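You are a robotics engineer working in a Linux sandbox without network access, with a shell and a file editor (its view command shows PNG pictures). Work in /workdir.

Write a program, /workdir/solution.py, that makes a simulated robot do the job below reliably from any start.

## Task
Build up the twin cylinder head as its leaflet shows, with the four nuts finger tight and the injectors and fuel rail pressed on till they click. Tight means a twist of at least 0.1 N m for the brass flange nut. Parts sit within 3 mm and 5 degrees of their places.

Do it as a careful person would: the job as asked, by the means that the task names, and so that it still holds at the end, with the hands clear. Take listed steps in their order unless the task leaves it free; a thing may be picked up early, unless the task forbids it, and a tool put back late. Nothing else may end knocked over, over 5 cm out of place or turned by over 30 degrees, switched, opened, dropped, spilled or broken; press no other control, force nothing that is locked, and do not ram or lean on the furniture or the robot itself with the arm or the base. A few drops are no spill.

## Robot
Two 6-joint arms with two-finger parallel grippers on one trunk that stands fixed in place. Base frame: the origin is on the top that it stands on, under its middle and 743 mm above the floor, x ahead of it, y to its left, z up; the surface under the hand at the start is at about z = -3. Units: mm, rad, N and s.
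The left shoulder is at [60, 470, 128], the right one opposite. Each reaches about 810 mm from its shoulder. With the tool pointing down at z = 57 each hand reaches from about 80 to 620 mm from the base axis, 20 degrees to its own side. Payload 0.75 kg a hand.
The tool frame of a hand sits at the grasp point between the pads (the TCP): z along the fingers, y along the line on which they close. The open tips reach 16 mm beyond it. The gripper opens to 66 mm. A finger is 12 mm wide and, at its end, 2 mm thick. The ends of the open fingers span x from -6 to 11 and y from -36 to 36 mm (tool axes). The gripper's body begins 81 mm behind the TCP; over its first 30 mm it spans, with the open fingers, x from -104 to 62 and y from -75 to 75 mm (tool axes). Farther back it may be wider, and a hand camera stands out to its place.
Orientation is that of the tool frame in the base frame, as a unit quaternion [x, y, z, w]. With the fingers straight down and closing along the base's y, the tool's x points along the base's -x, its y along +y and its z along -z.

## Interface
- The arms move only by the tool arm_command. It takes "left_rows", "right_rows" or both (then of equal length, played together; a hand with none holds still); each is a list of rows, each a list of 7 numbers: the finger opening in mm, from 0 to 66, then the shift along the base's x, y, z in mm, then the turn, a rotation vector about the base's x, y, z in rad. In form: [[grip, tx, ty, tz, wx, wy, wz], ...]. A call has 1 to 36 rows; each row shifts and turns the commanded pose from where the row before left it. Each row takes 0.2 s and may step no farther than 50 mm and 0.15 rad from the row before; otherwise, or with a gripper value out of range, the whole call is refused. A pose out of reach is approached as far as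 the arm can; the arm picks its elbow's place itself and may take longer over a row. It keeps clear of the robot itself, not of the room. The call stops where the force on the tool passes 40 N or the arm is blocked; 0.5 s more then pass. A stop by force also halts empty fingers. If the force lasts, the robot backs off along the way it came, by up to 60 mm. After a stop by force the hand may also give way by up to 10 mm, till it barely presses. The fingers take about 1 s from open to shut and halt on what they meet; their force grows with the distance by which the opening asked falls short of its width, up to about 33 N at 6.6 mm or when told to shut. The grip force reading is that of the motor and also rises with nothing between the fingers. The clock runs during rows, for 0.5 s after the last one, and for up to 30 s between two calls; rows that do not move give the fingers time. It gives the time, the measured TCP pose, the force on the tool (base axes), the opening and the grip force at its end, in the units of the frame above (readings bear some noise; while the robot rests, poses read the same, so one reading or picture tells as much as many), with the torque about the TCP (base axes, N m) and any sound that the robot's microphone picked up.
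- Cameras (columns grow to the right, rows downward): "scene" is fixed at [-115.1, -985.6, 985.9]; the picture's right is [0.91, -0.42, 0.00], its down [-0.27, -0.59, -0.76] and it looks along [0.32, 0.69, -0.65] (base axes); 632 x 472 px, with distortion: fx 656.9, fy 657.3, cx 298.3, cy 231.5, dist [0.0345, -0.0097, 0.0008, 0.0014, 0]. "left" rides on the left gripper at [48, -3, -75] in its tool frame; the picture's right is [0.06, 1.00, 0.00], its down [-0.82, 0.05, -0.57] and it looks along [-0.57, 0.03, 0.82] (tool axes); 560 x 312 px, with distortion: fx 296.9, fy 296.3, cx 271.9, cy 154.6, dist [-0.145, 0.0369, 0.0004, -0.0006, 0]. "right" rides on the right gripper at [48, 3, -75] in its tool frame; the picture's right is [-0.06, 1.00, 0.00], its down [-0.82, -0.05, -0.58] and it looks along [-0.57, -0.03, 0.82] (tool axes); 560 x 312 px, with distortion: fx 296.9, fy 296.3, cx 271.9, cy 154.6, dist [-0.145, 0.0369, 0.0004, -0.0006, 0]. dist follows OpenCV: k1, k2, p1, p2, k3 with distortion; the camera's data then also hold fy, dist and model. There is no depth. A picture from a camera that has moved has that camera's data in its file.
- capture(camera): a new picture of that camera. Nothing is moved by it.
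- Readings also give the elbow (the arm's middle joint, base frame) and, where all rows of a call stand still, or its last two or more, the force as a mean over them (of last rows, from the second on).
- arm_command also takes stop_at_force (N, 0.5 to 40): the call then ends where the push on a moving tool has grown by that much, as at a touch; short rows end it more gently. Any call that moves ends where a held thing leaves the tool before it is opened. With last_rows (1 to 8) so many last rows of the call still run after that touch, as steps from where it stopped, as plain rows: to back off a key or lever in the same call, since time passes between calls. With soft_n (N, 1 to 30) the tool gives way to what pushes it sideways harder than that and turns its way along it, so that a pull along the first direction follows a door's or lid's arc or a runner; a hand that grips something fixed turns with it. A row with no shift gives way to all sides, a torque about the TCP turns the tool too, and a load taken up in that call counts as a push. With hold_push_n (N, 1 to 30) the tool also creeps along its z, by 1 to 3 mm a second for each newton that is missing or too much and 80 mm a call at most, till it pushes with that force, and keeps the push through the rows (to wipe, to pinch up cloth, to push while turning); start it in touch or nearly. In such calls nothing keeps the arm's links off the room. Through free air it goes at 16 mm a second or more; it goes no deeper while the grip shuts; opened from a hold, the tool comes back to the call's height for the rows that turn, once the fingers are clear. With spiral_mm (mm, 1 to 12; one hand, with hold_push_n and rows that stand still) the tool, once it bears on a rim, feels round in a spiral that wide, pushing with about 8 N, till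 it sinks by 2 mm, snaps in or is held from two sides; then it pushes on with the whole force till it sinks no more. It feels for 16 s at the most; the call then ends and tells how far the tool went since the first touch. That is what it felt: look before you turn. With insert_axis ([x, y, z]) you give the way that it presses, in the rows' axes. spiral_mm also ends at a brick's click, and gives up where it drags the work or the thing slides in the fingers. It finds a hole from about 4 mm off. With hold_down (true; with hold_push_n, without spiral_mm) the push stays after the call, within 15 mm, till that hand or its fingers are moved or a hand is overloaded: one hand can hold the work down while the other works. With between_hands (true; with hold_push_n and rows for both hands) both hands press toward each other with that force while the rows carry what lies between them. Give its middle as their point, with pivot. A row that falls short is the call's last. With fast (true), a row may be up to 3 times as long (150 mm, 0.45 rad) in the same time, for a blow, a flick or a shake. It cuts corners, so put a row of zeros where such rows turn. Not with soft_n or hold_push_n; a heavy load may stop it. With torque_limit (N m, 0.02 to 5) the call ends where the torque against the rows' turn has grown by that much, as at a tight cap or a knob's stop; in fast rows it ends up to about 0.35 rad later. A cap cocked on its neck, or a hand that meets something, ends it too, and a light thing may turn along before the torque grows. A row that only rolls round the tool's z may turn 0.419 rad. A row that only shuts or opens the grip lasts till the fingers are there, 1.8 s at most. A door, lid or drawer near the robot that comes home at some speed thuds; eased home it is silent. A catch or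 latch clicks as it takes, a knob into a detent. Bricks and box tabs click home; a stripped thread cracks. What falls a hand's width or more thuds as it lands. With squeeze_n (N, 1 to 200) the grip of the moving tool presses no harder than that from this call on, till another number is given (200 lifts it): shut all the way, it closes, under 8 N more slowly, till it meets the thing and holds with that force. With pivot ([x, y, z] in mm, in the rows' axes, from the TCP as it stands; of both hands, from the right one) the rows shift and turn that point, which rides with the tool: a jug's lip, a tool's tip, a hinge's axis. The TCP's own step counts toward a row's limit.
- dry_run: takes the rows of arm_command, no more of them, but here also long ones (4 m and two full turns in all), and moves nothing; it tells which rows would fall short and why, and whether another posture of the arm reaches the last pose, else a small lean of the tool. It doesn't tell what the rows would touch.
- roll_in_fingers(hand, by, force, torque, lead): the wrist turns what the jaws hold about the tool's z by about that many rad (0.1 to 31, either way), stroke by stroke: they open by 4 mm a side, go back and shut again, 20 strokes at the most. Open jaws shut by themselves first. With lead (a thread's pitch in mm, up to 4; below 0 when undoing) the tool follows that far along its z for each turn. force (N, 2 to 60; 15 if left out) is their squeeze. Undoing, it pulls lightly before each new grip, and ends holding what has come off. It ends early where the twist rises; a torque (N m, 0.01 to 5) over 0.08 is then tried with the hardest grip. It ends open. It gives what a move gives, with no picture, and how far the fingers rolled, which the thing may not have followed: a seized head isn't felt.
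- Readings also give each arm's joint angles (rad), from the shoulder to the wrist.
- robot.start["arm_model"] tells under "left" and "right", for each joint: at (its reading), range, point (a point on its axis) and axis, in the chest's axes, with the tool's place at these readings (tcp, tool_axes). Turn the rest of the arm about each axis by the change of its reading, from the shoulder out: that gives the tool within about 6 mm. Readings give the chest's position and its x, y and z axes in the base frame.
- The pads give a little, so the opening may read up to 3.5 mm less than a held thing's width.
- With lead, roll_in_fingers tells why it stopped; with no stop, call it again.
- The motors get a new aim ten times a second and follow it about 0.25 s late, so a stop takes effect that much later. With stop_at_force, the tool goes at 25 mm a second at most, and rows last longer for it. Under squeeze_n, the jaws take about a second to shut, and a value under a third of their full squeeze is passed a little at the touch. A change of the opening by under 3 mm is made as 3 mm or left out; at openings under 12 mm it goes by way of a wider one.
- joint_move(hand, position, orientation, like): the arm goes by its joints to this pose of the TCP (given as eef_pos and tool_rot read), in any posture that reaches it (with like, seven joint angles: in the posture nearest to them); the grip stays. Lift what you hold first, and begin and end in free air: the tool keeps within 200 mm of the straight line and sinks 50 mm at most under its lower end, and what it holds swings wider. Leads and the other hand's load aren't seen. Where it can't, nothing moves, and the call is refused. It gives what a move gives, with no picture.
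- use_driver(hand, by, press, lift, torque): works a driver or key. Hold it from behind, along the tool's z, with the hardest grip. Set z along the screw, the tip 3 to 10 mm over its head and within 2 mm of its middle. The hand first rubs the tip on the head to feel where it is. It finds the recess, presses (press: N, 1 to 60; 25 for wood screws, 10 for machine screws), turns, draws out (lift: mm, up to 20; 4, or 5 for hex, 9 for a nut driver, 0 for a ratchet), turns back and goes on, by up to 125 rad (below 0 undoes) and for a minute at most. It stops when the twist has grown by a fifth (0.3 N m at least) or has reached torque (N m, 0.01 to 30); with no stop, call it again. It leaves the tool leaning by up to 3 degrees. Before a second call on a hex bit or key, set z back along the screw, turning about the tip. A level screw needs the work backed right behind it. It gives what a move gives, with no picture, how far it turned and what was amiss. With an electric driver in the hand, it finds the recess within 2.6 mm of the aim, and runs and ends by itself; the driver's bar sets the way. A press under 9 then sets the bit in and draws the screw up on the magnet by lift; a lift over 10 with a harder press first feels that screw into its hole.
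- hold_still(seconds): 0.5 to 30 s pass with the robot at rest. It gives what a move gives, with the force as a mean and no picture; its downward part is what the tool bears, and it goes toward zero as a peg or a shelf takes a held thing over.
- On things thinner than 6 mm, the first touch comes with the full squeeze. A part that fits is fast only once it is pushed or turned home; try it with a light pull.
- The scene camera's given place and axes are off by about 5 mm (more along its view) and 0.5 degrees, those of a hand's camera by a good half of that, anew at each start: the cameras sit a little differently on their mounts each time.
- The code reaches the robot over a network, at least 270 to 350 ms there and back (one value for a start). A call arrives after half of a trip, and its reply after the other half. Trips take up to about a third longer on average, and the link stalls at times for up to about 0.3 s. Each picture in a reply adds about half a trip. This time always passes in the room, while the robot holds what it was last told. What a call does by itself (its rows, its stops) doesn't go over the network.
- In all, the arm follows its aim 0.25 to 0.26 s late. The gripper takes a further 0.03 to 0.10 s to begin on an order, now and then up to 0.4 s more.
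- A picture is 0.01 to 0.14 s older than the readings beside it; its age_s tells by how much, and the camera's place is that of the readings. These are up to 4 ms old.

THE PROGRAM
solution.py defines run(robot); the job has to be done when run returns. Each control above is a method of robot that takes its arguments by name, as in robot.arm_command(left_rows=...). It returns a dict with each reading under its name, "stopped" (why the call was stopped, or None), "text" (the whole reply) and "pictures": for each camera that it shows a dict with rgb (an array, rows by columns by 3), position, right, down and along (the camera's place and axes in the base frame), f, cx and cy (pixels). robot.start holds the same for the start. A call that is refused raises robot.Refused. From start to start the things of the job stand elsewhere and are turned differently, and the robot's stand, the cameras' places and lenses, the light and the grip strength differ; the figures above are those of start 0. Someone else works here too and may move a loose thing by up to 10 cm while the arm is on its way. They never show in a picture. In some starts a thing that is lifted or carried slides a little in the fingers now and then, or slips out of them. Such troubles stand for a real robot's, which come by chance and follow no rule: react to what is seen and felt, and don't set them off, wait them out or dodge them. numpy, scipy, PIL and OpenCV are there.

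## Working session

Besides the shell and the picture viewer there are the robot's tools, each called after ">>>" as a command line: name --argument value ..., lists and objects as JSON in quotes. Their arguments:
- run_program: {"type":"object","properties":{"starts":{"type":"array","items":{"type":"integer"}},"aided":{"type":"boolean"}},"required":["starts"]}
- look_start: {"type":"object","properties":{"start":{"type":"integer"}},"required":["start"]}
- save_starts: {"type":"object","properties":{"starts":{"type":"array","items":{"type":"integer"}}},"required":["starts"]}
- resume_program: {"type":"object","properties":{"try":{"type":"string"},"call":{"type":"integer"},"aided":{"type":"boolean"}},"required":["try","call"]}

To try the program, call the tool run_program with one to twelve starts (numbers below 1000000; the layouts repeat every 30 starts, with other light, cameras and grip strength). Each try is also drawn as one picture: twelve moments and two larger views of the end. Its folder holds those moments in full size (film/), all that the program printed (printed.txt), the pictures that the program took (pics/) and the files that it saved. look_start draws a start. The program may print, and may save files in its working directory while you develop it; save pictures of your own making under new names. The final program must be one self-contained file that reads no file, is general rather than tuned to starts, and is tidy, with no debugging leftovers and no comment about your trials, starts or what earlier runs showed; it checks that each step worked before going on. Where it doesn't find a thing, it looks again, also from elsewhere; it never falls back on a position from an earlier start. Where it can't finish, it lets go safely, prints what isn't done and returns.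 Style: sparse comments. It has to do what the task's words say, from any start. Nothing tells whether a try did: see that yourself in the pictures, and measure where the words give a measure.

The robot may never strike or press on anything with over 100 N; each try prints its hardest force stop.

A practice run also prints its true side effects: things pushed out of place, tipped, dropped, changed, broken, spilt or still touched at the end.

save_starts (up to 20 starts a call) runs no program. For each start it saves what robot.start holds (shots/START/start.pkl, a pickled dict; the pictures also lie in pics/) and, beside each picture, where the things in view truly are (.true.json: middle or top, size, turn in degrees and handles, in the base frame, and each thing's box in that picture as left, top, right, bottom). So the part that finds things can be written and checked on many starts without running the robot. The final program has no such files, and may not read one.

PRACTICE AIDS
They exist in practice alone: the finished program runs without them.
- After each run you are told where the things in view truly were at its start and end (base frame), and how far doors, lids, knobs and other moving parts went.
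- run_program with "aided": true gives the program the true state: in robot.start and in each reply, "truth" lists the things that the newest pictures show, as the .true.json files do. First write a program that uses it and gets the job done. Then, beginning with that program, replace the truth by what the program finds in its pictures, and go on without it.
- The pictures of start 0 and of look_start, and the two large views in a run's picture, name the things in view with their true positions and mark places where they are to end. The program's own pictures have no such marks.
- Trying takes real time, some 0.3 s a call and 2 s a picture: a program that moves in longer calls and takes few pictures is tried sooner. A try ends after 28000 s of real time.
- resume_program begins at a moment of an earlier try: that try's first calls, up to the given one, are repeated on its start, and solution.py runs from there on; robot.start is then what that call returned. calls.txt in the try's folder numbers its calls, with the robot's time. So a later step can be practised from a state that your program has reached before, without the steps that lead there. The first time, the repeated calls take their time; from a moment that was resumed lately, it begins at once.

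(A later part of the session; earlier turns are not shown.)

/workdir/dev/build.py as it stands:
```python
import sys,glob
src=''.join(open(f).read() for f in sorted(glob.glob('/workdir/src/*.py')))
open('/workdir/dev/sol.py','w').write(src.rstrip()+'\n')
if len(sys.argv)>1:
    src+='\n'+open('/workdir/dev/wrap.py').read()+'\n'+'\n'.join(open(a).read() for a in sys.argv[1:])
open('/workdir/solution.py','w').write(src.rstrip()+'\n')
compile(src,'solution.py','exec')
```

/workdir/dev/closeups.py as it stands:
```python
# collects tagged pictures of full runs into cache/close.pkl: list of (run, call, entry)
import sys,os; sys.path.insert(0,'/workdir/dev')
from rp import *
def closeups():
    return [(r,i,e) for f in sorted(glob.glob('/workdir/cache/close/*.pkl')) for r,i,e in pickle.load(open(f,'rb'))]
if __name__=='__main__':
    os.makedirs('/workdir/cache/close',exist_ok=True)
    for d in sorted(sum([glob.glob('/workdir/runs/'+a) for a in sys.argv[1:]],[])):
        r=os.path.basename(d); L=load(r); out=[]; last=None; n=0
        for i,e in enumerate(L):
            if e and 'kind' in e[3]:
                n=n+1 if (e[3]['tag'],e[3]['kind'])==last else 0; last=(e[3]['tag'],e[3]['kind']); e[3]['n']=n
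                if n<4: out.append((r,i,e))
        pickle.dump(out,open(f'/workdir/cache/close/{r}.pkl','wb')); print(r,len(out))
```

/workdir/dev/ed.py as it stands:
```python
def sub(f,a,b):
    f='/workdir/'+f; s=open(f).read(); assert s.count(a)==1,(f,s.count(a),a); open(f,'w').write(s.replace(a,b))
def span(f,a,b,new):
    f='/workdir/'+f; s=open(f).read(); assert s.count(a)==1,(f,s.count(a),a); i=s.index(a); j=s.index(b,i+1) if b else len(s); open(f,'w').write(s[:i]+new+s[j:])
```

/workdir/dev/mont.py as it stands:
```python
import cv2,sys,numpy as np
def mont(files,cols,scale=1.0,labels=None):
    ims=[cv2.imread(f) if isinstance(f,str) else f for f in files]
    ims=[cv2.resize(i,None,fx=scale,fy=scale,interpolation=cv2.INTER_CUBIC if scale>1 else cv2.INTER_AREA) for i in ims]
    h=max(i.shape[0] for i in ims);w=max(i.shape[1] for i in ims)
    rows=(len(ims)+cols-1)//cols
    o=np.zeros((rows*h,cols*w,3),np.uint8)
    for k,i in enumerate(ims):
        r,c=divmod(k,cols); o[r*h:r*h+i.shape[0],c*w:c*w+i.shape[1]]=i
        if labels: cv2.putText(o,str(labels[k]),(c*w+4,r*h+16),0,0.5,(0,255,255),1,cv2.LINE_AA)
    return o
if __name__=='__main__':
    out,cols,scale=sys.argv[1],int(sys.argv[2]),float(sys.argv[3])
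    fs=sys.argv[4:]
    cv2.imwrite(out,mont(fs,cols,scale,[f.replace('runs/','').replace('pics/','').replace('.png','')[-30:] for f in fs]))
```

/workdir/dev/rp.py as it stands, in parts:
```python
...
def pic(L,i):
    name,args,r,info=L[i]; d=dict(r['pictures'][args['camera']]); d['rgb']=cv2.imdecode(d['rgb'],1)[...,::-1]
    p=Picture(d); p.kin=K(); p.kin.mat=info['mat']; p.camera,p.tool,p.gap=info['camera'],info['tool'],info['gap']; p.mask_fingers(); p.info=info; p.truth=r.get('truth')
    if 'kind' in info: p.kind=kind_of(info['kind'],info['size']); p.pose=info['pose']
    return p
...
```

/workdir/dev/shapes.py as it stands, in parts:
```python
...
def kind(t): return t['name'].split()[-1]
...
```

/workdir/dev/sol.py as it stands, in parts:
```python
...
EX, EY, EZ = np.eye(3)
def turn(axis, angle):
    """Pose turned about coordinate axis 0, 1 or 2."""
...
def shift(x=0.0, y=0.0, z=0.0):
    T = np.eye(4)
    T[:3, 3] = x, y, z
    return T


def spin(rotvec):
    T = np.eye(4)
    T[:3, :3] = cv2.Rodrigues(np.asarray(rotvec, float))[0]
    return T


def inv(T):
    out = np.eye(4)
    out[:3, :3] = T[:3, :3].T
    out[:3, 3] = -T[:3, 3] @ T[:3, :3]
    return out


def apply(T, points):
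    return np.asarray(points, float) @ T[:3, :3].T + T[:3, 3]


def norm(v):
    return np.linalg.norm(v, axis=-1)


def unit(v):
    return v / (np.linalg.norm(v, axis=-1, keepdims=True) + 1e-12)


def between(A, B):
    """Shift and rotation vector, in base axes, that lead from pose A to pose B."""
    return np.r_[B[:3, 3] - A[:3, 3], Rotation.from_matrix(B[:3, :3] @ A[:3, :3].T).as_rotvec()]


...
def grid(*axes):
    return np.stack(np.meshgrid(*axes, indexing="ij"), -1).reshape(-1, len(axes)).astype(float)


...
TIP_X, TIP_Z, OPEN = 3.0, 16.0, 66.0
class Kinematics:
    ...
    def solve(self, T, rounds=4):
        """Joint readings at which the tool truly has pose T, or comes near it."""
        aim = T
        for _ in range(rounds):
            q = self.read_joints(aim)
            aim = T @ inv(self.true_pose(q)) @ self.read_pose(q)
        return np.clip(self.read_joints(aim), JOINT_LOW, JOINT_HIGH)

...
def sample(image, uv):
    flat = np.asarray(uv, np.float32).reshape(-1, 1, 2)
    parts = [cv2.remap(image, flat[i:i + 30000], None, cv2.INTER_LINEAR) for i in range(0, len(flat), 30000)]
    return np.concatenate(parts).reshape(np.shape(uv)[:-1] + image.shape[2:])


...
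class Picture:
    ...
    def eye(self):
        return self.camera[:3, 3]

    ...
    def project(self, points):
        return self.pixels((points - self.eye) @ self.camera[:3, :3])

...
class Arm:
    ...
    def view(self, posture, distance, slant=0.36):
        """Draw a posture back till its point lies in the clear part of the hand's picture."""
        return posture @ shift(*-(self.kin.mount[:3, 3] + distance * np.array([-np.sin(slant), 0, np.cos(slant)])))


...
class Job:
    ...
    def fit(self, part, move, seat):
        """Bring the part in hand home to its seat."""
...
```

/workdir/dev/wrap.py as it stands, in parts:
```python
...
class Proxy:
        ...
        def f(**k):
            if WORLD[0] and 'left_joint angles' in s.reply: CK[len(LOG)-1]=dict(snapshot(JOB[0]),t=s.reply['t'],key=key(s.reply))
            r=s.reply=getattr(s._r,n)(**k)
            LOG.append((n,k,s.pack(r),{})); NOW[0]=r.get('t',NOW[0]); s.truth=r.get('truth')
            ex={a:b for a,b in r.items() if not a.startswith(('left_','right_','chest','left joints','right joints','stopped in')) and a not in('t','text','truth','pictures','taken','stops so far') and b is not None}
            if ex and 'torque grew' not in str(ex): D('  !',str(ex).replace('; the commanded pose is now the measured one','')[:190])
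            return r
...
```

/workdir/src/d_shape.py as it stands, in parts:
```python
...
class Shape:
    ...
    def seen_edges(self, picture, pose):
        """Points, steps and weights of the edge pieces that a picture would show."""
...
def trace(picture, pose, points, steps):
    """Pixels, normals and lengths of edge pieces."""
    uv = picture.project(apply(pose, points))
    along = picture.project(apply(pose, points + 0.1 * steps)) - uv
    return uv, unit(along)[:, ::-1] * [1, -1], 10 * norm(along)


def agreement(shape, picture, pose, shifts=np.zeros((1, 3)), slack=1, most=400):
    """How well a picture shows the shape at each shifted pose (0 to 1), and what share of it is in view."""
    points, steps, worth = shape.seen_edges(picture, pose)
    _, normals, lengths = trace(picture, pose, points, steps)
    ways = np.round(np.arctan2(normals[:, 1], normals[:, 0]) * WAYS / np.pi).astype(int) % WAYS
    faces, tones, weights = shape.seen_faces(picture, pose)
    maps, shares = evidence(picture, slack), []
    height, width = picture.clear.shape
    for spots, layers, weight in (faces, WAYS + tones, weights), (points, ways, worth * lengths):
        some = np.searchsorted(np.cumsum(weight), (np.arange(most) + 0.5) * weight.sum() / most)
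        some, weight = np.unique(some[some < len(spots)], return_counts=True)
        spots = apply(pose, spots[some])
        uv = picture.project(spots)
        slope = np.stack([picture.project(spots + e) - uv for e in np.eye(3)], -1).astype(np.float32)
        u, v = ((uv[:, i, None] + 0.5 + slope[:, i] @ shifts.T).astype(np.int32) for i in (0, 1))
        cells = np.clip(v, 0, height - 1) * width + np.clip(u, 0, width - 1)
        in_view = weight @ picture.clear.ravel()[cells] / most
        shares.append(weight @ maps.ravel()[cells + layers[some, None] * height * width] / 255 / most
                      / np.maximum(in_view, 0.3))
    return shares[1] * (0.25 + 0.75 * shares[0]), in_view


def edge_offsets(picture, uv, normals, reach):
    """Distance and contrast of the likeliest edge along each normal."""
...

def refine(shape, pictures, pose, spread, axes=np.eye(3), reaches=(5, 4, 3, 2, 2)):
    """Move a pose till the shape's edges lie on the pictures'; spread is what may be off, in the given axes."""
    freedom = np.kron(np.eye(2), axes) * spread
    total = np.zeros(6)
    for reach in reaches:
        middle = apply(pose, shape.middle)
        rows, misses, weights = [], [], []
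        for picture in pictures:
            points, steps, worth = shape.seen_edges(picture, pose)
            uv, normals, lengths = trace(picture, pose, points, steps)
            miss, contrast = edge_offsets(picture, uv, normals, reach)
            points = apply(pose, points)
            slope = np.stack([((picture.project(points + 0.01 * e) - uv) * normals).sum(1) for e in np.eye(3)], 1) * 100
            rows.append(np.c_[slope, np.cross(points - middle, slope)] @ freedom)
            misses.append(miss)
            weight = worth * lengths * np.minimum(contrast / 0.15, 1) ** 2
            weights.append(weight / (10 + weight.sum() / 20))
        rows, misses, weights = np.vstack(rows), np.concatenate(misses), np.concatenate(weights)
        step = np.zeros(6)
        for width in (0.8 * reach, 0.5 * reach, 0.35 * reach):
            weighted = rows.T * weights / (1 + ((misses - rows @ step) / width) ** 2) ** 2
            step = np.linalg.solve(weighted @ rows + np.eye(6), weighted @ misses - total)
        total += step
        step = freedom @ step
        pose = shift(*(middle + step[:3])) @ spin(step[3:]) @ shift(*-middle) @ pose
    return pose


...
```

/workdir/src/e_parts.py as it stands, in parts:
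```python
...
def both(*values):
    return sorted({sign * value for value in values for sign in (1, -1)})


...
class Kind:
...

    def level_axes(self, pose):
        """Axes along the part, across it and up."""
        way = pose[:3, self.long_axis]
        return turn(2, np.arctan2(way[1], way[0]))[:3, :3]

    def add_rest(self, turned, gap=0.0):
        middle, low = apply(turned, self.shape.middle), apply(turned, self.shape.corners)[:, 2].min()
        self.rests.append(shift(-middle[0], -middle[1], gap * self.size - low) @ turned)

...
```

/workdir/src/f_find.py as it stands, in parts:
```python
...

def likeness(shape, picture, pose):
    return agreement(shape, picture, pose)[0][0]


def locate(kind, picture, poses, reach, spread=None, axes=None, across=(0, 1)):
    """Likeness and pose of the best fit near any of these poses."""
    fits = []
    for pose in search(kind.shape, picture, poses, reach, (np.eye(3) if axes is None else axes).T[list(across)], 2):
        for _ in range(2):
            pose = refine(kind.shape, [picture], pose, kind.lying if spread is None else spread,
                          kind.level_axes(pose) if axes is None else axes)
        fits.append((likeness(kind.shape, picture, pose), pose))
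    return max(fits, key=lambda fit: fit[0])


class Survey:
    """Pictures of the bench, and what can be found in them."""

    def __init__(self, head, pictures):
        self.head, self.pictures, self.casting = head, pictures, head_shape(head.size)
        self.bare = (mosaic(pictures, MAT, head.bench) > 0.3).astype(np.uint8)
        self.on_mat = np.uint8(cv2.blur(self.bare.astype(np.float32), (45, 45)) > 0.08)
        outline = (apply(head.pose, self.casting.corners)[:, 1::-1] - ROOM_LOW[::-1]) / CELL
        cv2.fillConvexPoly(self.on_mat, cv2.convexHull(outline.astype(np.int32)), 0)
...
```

View /workdir/v/a.jpg

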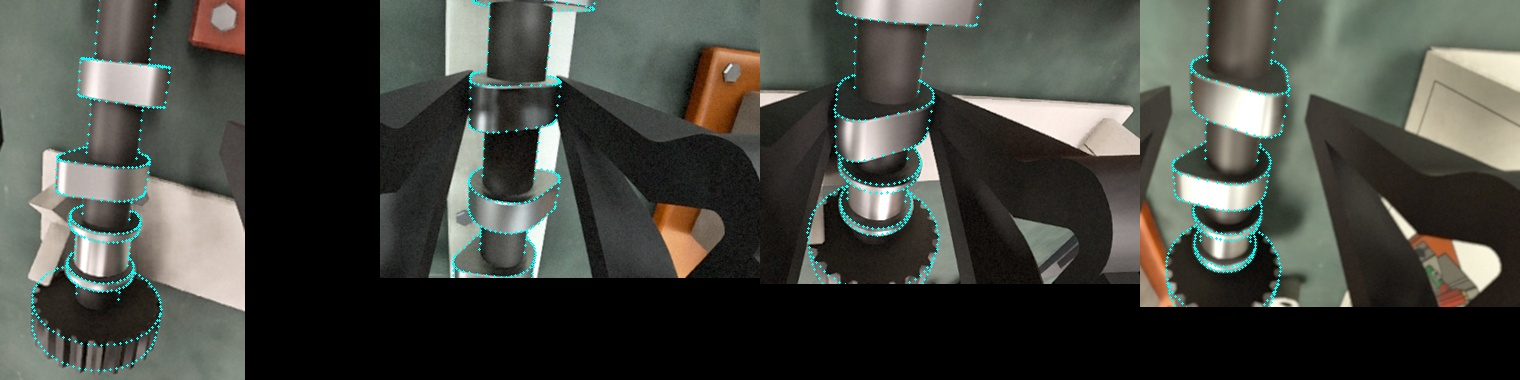

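```bash
cd /workdir && python3 dev/rp.py 3 380 020_start1 266 269 278 021_start12 423 426 727
```

```text
(no output)
```

View /workdir/v/a.jpg

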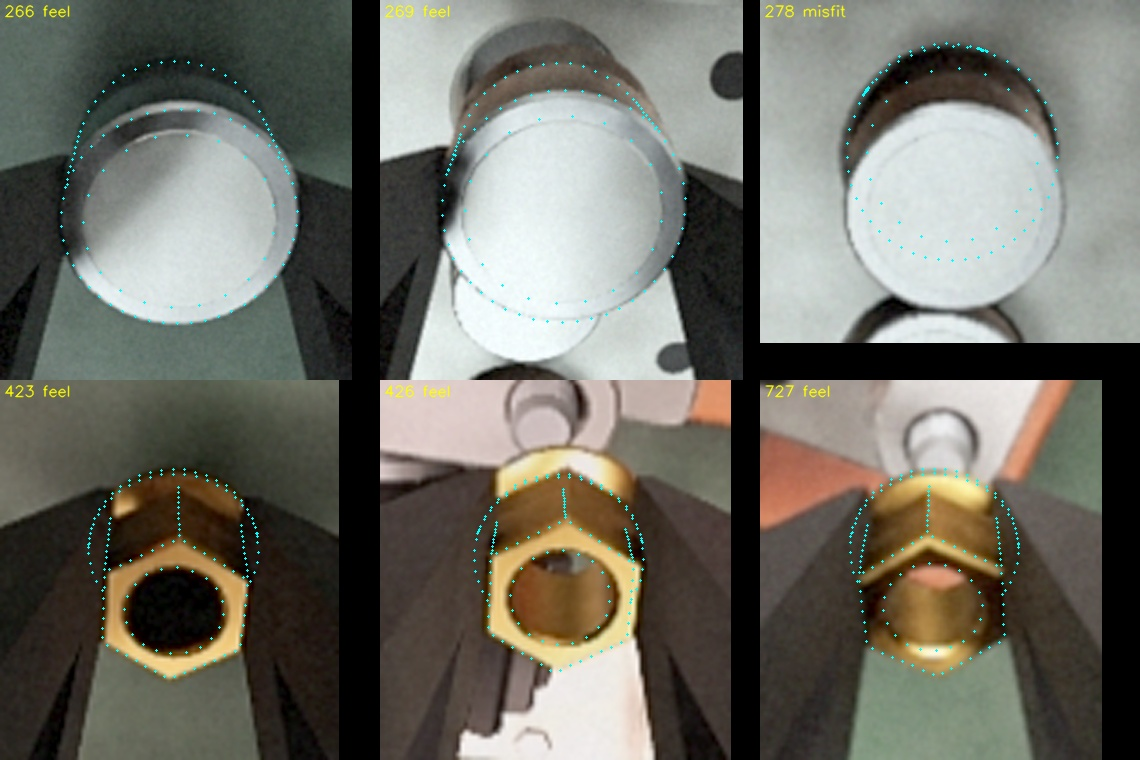

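```bash
cd /workdir && python3 - <<'EOF'
import sys; sys.path.insert(0,'dev')
from ed import *
span('src/d_shape.py','def refine(',None,'''def crispness(shape, picture, pose):
    """The share of the shape's edges in view that lie right on an edge of the picture."""
    points, steps, worth = shape.seen_edges(picture, pose)
    uv, normals, lengths = trace(picture, pose, points, steps)
    miss, contrast = edge_offsets(picture, uv, normals, 3)
    weights = worth * lengths * sample(picture.clear, uv)
    return weights @ (np.minimum(contrast / 0.12, 1) * np.exp(-miss ** 2 / 2)) / (weights.sum() + 1e-6)


def leeway(spread, axes=np.eye(3)):
    """Columns of the moves by which a pose may be off: along three axes and about them."""
    return np.kron(np.eye(2), axes) * spread


def refine(shape, picture, pose, freedom, reaches=(5, 4, 3, 2, 2)):
    """Move a pose, within its freedom, till the shape's edges lie on the picture's."""
    total = np.zeros(freedom.shape[1])
    for reach in reaches:
        middle = apply(pose, shape.middle)
        points, steps, worth = shape.seen_edges(picture, pose)
        uv, normals, lengths = trace(picture, pose, points, steps)
        misses, contrast = edge_offsets(picture, uv, normals, reach)
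        points = apply(pose, points)
        slope = np.stack([((picture.project(points + 0.01 * e) - uv) * normals).sum(1) for e in np.eye(3)], 1) * 100
        rows = np.c_[slope, np.cross(points - middle, slope)] @ freedom
        weights = worth * lengths * np.minimum(contrast / 0.15, 1) ** 2
        weights /= 10 + weights.sum() / 20
        step = 0 * total
        for width in (0.8 * reach, 0.5 * reach, 0.35 * reach):
            weighted = rows.T * weights / (1 + ((misses - rows @ step) / width) ** 2) ** 2
            step = np.linalg.solve(weighted @ rows + np.eye(len(total)), weighted @ misses - total)
        total += step
        step = freedom @ step
        pose = shift(*(middle + step[:3])) @ spin(step[3:]) @ shift(*-middle) @ pose
    return pose


def search(shape, picture, poses, reach, ways, keep=2):
    """The likeliest of these poses, each shifted along one or two ways by up to reach."""
    scale = picture.focal[0] / norm(apply(poses[0], shape.middle) - picture.eye)
    slack = int(np.clip(max(shape.radius / 25, reach / 12) * scale + 0.5, 1, 3))
    pace = 1.2 * slack / scale
    shifts = grid(*[pace * np.arange(-int(reach / pace), int(reach / pace) + 1)] * len(ways)) @ ways
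    shifts = shifts[norm(shifts) <= reach]
    found = []
    for pose in poses:
        scores = agreement(shape, picture, pose, shifts, slack, 120) * (1 - 0.05 * (norm(shifts) / reach) ** 2)
        found.append((scores.max(), shift(*shifts[scores.argmax()]) @ pose))
    return [pose for _, pose in sorted(found, key=lambda f: -f[0])[:keep]]


''')
sub('src/d_shape.py','(0 to 1), and what share of it is in view.','(0 to 1).')
sub('src/d_shape.py','0.75 * shares[0]), in_view','0.75 * shares[0])')
span('src/f_find.py','def likeness(','class Survey','''def likeness(shape, picture, pose):
    return agreement(shape, picture, pose)[0]


def locate(kind, picture, poses, reach, freedom=None):
    """Likeness and pose of the best fit near any of these poses."""
    fits = []
    for pose in search(kind.shape, picture, poses, reach, [EX, EY]):
        for _ in range(2):
            pose = refine(kind.shape, picture, pose, kind.freedom(pose) if freedom is None else freedom)
        fits.append((likeness(kind.shape, picture, pose), pose))
    return max(fits, key=lambda fit: fit[0])


''')
span('src/e_parts.py','    def level_axes','    def add_rest','''    def freedom(self, pose):
        way = pose[:3, self.long_axis]
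        return leeway(self.lying, turn(2, np.arctan2(way[1], way[0]))[:3, :3])

''')
EOF
python3 dev/build.py dev/full.py
cat > dev/tfeel.py <<'EOF'
import sys; sys.path.insert(0,'/workdir/dev')
from closeups import *
C=closeups(); rnd=np.random.default_rng(1); out=[]
def first(kind,p,pose):
    x,y,z=p.tool[:3,:3].T; level=unit(np.cross(y,EZ))
    free=np.c_[leeway((.25,.5,.25,.03,.005,.02),p.tool[:3,:3]),np.r_[1.5*level,0,0,0]]
    fits=[refine(kind.shape,p,shift(*d*level)@pose,free) for d in (0,-1.5,1.5)]
    return fits[np.argmax([crispness(kind.shape,p,T) for T in fits]*np.array([1.1,1,1]))]
def track(kind,p,held,down0):
    tool=p.tool; R=tool[:3,:3]; sh=kind.shape; pose=tool@held
    tight=leeway((.25,.25,.25,.005,.005,.005),R); s0=crispness(sh,p,refine(sh,p,pose,tight,(2,2)))
    downs=np.array([down0,-tool[2,:3]])*[1,0,1]@R.T
    tip=tool@shift(TIP_X,0,TIP_Z-4); pivot=np.r_[np.cross(R[:,1],apply(pose,sh.middle)-tip[:3,3]),R[:,1]]
    free=np.c_[tight,2*np.c_[downs,0*downs].T,.03*pivot]
    tilts=np.array(both(0,2,4,7))/max(sh.radius,30)
    st=search(sh,p,[tip@turn(1,t)@inv(tip)@pose for t in tilts],10,downs,3)+[pose]
    fits=[refine(sh,p,T,free) for T in st]
    sc=[crispness(sh,p,T)-.4*norm(between(pose,T)[3:]) for T in fits]
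    return s0,max(sc),fits[np.argmax(sc)]
def err(kind,p,A,B):
    R=p.tool[:3,:3]; return np.r_[((apply(B,kind.shape.middle)-apply(A,kind.shape.middle))@R)[[0,2]],np.degrees(between(A,B)[3:]@R[:,1])]
if __name__=='__main__':
  for r,i,e in C:
    if e[3]['tag']!='feel' or r<'020' or hash(r[-1])%1: continue
    p=pic([e],0); k=p.kind
    if e[3]['n']==0:
        T=first(k,p,p.pose); held=inv(p.tool)@T; down0=-p.tool[2,:3]; d=err(k,p,p.pose,T)
        if np.abs(d).max()>1: print('first',r,i,k.name,d.round(1))
        continue
    if e[3]['n']>2: continue
    s0,s1,T=track(k,p,held,down0); d=err(k,p,p.tool@held,T); rec=[r,i,k.name,s0,s1,d]
    s=rnd.uniform(2,6); th=rnd.normal()*.04; tip=shift(TIP_X,0,TIP_Z-4)
    wrong=shift(*-s*down0*[1,0,1])@tip@turn(1,th)@inv(tip)@held
    s0,s1,T=track(k,p,wrong,down0); out.append(rec+[s,np.degrees(th),s0,s1,err(k,p,p.tool@held,T)])
  pickle.dump(out,open('/tmp/tfeel.pkl','wb'))
  for name in sorted({o[2] for o in out}):
    O=[o for o in out if o[2]==name]; print(name,len(O),'s0',np.percentile([o[3] for o in O],[0,50]),'gain null',np.percentile([o[4]-o[3] for o in O],[50,90,100]),'gain slid',np.percentile([o[9]-o[8] for o in O],[0,10,50]),'err rms',np.sqrt(np.mean([o[10]**2 for o in O],0)))
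    for o in O:
        if o[4]-o[3]>.05: print('   null',o[0],o[1],f'{o[3]:.2f} {o[4]:.2f}',o[5].round(1))
        elif np.abs(o[10]/[1.3,2,3]).max()>1 or o[9]-o[8]<.05: print('   slid',o[0],o[1],f'{o[6]:.1f} {o[7]:.1f} {o[8]:.2f} {o[9]:.2f}',o[10].round(1))
EOF
time python3 dev/tfeel.py
```

```text
first 020_start12 734 injector [1.3 0.3 0. ]
first 020_start12 809 injector [ 1.4 -0.   0. ]
first 020_start17 621 injector [1.1 0.5 0. ]
first 020_start17 678 injector [2.8 0.1 0. ]
first 020_start17 695 injector [1.2 0.3 0. ]
first 020_start2 658 injector [-1.1 -0.4 -0. ]
first 020_start2 676 injector [1.2 0.3 0. ]
first 020_start2 725 injector [-1.  -0.4 -0. ]
first 020_start2 741 injector [1.2 0.3 0. ]
first 021_start12 821 injector [1.3 0.3 0. ]
first 021_start12 907 injector [ 1.4 -0.  -0. ]
first 021_start17 725 injector [1.1 0.5 0. ]
first 021_start17 784 injector [ 2.8  0.  -0. ]
first 021_start17 800 injector [1.1 0.5 0. ]
camshaft 18 s0 [0.66 0.75] gain null [0.02 0.07 0.07] gain slid [0.12 0.27 0.4 ] err rms [0.36 0.94 1.32]
   null 020_start1 288 0.66 0.71 [0.1 0.5 0.2]
   null 020_start1 401 0.77 0.83 [-0.1  0.7 -0.6]
   null 020_start1 406 0.76 0.82 [-0.1  0.7 -0.6]
   null 020_start1 500 0.77 0.82 [-0.2  0.4 -0.5]
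   null 020_start1 611 0.73 0.80 [ 0.5 -0.7 -0. ]
   slid 020_start2 179 3.2 6.6 0.28 0.41 [-0.5 -2.6  5.2]
   null 021_start17 277 0.74 0.79 [-0.4  0.9 -0.4]
cap 23 s0 [0.58 0.68] gain null [0.01 0.05 0.08] gain slid [0.13 0.17 0.3 ] err rms [0.15 0.5  1.38]
   null 020_start12 256 0.58 0.66 [ 0.2 -1.1  2.8]
   null 020_start12 284 0.71 0.79 [-0.1 -0.6  0.3]
   null 020_start17 223 0.65 0.70 [-0.3  0.7 -3.6]
   slid 021_start12 276 4.0 -0.7 0.40 0.74 [-0.1 -0.8  3. ]
fuel rail 26 s0 [0.34 0.7 ] gain null [0.01 0.09 0.15] gain slid [0.06 0.14 0.21] err rms [0.55 0.83 1.16]
   null 021_start12 1158 0.36 0.49 [-0.8 -0.9  1.5]
   null 021_start12 1161 0.34 0.49 [-0.7 -0.8 -1.9]
   null 021_start17 866 0.65 0.74 [-0.3  1.1  1.5]
   null 021_start17 871 0.55 0.65 [-0.4  1.6  0.8]
   null 021_start17 940 0.65 0.72 [-1.   1.9 -3.3]
injector 44 s0 [0.47 0.7 ] gain null [0.01 0.07 0.26] gain slid [0.15 0.24 0.35] err rms [0.22 1.03 1.16]
   null 020_start12 770 0.60 0.67 [0.1 0.  1.3]
   null 020_start12 776 0.58 0.66 [0.2 0.1 1.4]
   null 020_start12 856 0.54 0.60 [0.2 0.7 2.5]
   null 020_start2 753 0.70 0.76 [-0.2  0.7 -0.1]
   null 021_start17 787 0.67 0.79 [-0.1  0.8  0.7]
   null 021_start17 804 0.47 0.73 [-0.7  4.5  3.6]
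   null 021_start17 810 0.48 0.71 [-0.7  4.4  3.6]
nut 26 s0 [0.32 0.73] gain null [0.02 0.07 0.51] gain slid [0.19 0.27 0.34] err rms [0.15 0.6  2.09]
   null 020_start12 642 0.68 0.77 [-0.1  0.4 -3.8]
   null 020_start17 281 0.71 0.78 [-0.  -0.7 -0. ]
   null 020_start17 544 0.76 0.81 [ 0.   0.5 -0. ]
   null 020_start2 377 0.66 0.73 [ 0.1 -1.1  0. ]
   null 021_start12 727 0.69 0.76 [-0.   0.1 -3.8]
   null 021_start17 460 0.32 0.83 [0.  2.1 0.1]
tappet 70 s0 [0.38 0.67] gain null [0.02 0.08 0.42] gain slid [0.17 0.26 0.4 ] err rms [0.2  0.53 1.52]
   null 020_start1 121 0.38 0.76 [ 0.   1.4 -0.1]
   null 020_start1 125 0.38 0.80 [-0.1  1.5 -0.4]
   null 020_start1 157 0.56 0.70 [-0.   1.3  0. ]
   null 020_start1 175 0.54 0.62 [-0.2 -0.1 -3. ]
   null 020_start1 183 0.55 0.68 [-0.3 -0.  -3.7]
   null 020_start1 274 0.56 0.65 [ 1.  -1.3 -0.5]
   slid 020_start12 159 5.0 -1.2 0.23 0.87 [ 0.  -0.3 -3. ]
   null 020_start17 126 0.72 0.77 [0.2 0.2 3.8]
   slid 020_start2 162 5.6 0.4 0.41 0.81 [ 0.4 -1.4 -3.2]
   null 020_start29 144 0.70 0.78 [-0.5  0.6  0.9]
   null 020_start29 152 0.76 0.84 [-0.7  1.2  0.9]
   null 020_start5 139 0.47 0.53 [-0.1  0.1  1.5]
   slid 021_start12 109 4.5 7.1 0.19 0.70 [ 0.6 -0.3  3.2]
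   null 021_start12 116 0.57 0.71 [0.2 0.4 4.1]
   null 021_start17 126 0.71 0.78 [-0.  -0.1  0.9]
   null 021_start17 262 0.74 0.80 [-0.  -0.2 -0.7]
real	0m24.777s
user	0m24.321s
sys	0m0.652s
```

```bash
cd /workdir && wc -l src/*.py && ls dev runs
```

```text
  198 src/a_geom.py
  339 src/b_pic.py
  152 src/c_arm.py
  190 src/d_shape.py
  174 src/e_parts.py
  104 src/f_find.py
  162 src/g_room.py
  462 src/h_job.py
 1781 total
dev:
__pycache__
base.py
build.py
cache.py
cal1.py
cal2.py
closeups.py
crop.py
e1.py
e2.py
e3.py
e4.py
e5.py
e6.py
ed.py
fit2.py
fitshape.py
fric.py
full.py
heads.py
ikfit.py
lag.py
lagj.py
lg.sh
mont.py
off.py
rp.py
setup1.py
sh.py
shapes.py
show.py
sol.py
sv.py
tfeel.py
tfind.py
tplan.py
truth.py
vfind.py
why.py
wrap.py
xp.py

runs:
002_start1
004_start25
006_start12
006_start20
006_start42
007_start12
008_start12
008_start72
013_start2
013_start3
014_start0
014_start1
014_start10
014_start11
014_start12
014_start13
014_start4
014_start5
014_start6
014_start7
014_start8
014_start9
015_start14
015_start15
015_start16
015_start17
015_start18
015_start19
015_start20
015_start21
016_start22
016_start23
016_start24
016_start25
016_start26
016_start27
016_start28
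016_start29
017_start12
017_start19
018_start1
018_start17
018_start19
018_start23
019_start12
019_start2
019_start29
019_start5
020_start1
020_start12
020_start17
020_start2
020_start29
020_start5
021_start12
021_start17
022_start17
023_start17
024_start12
```

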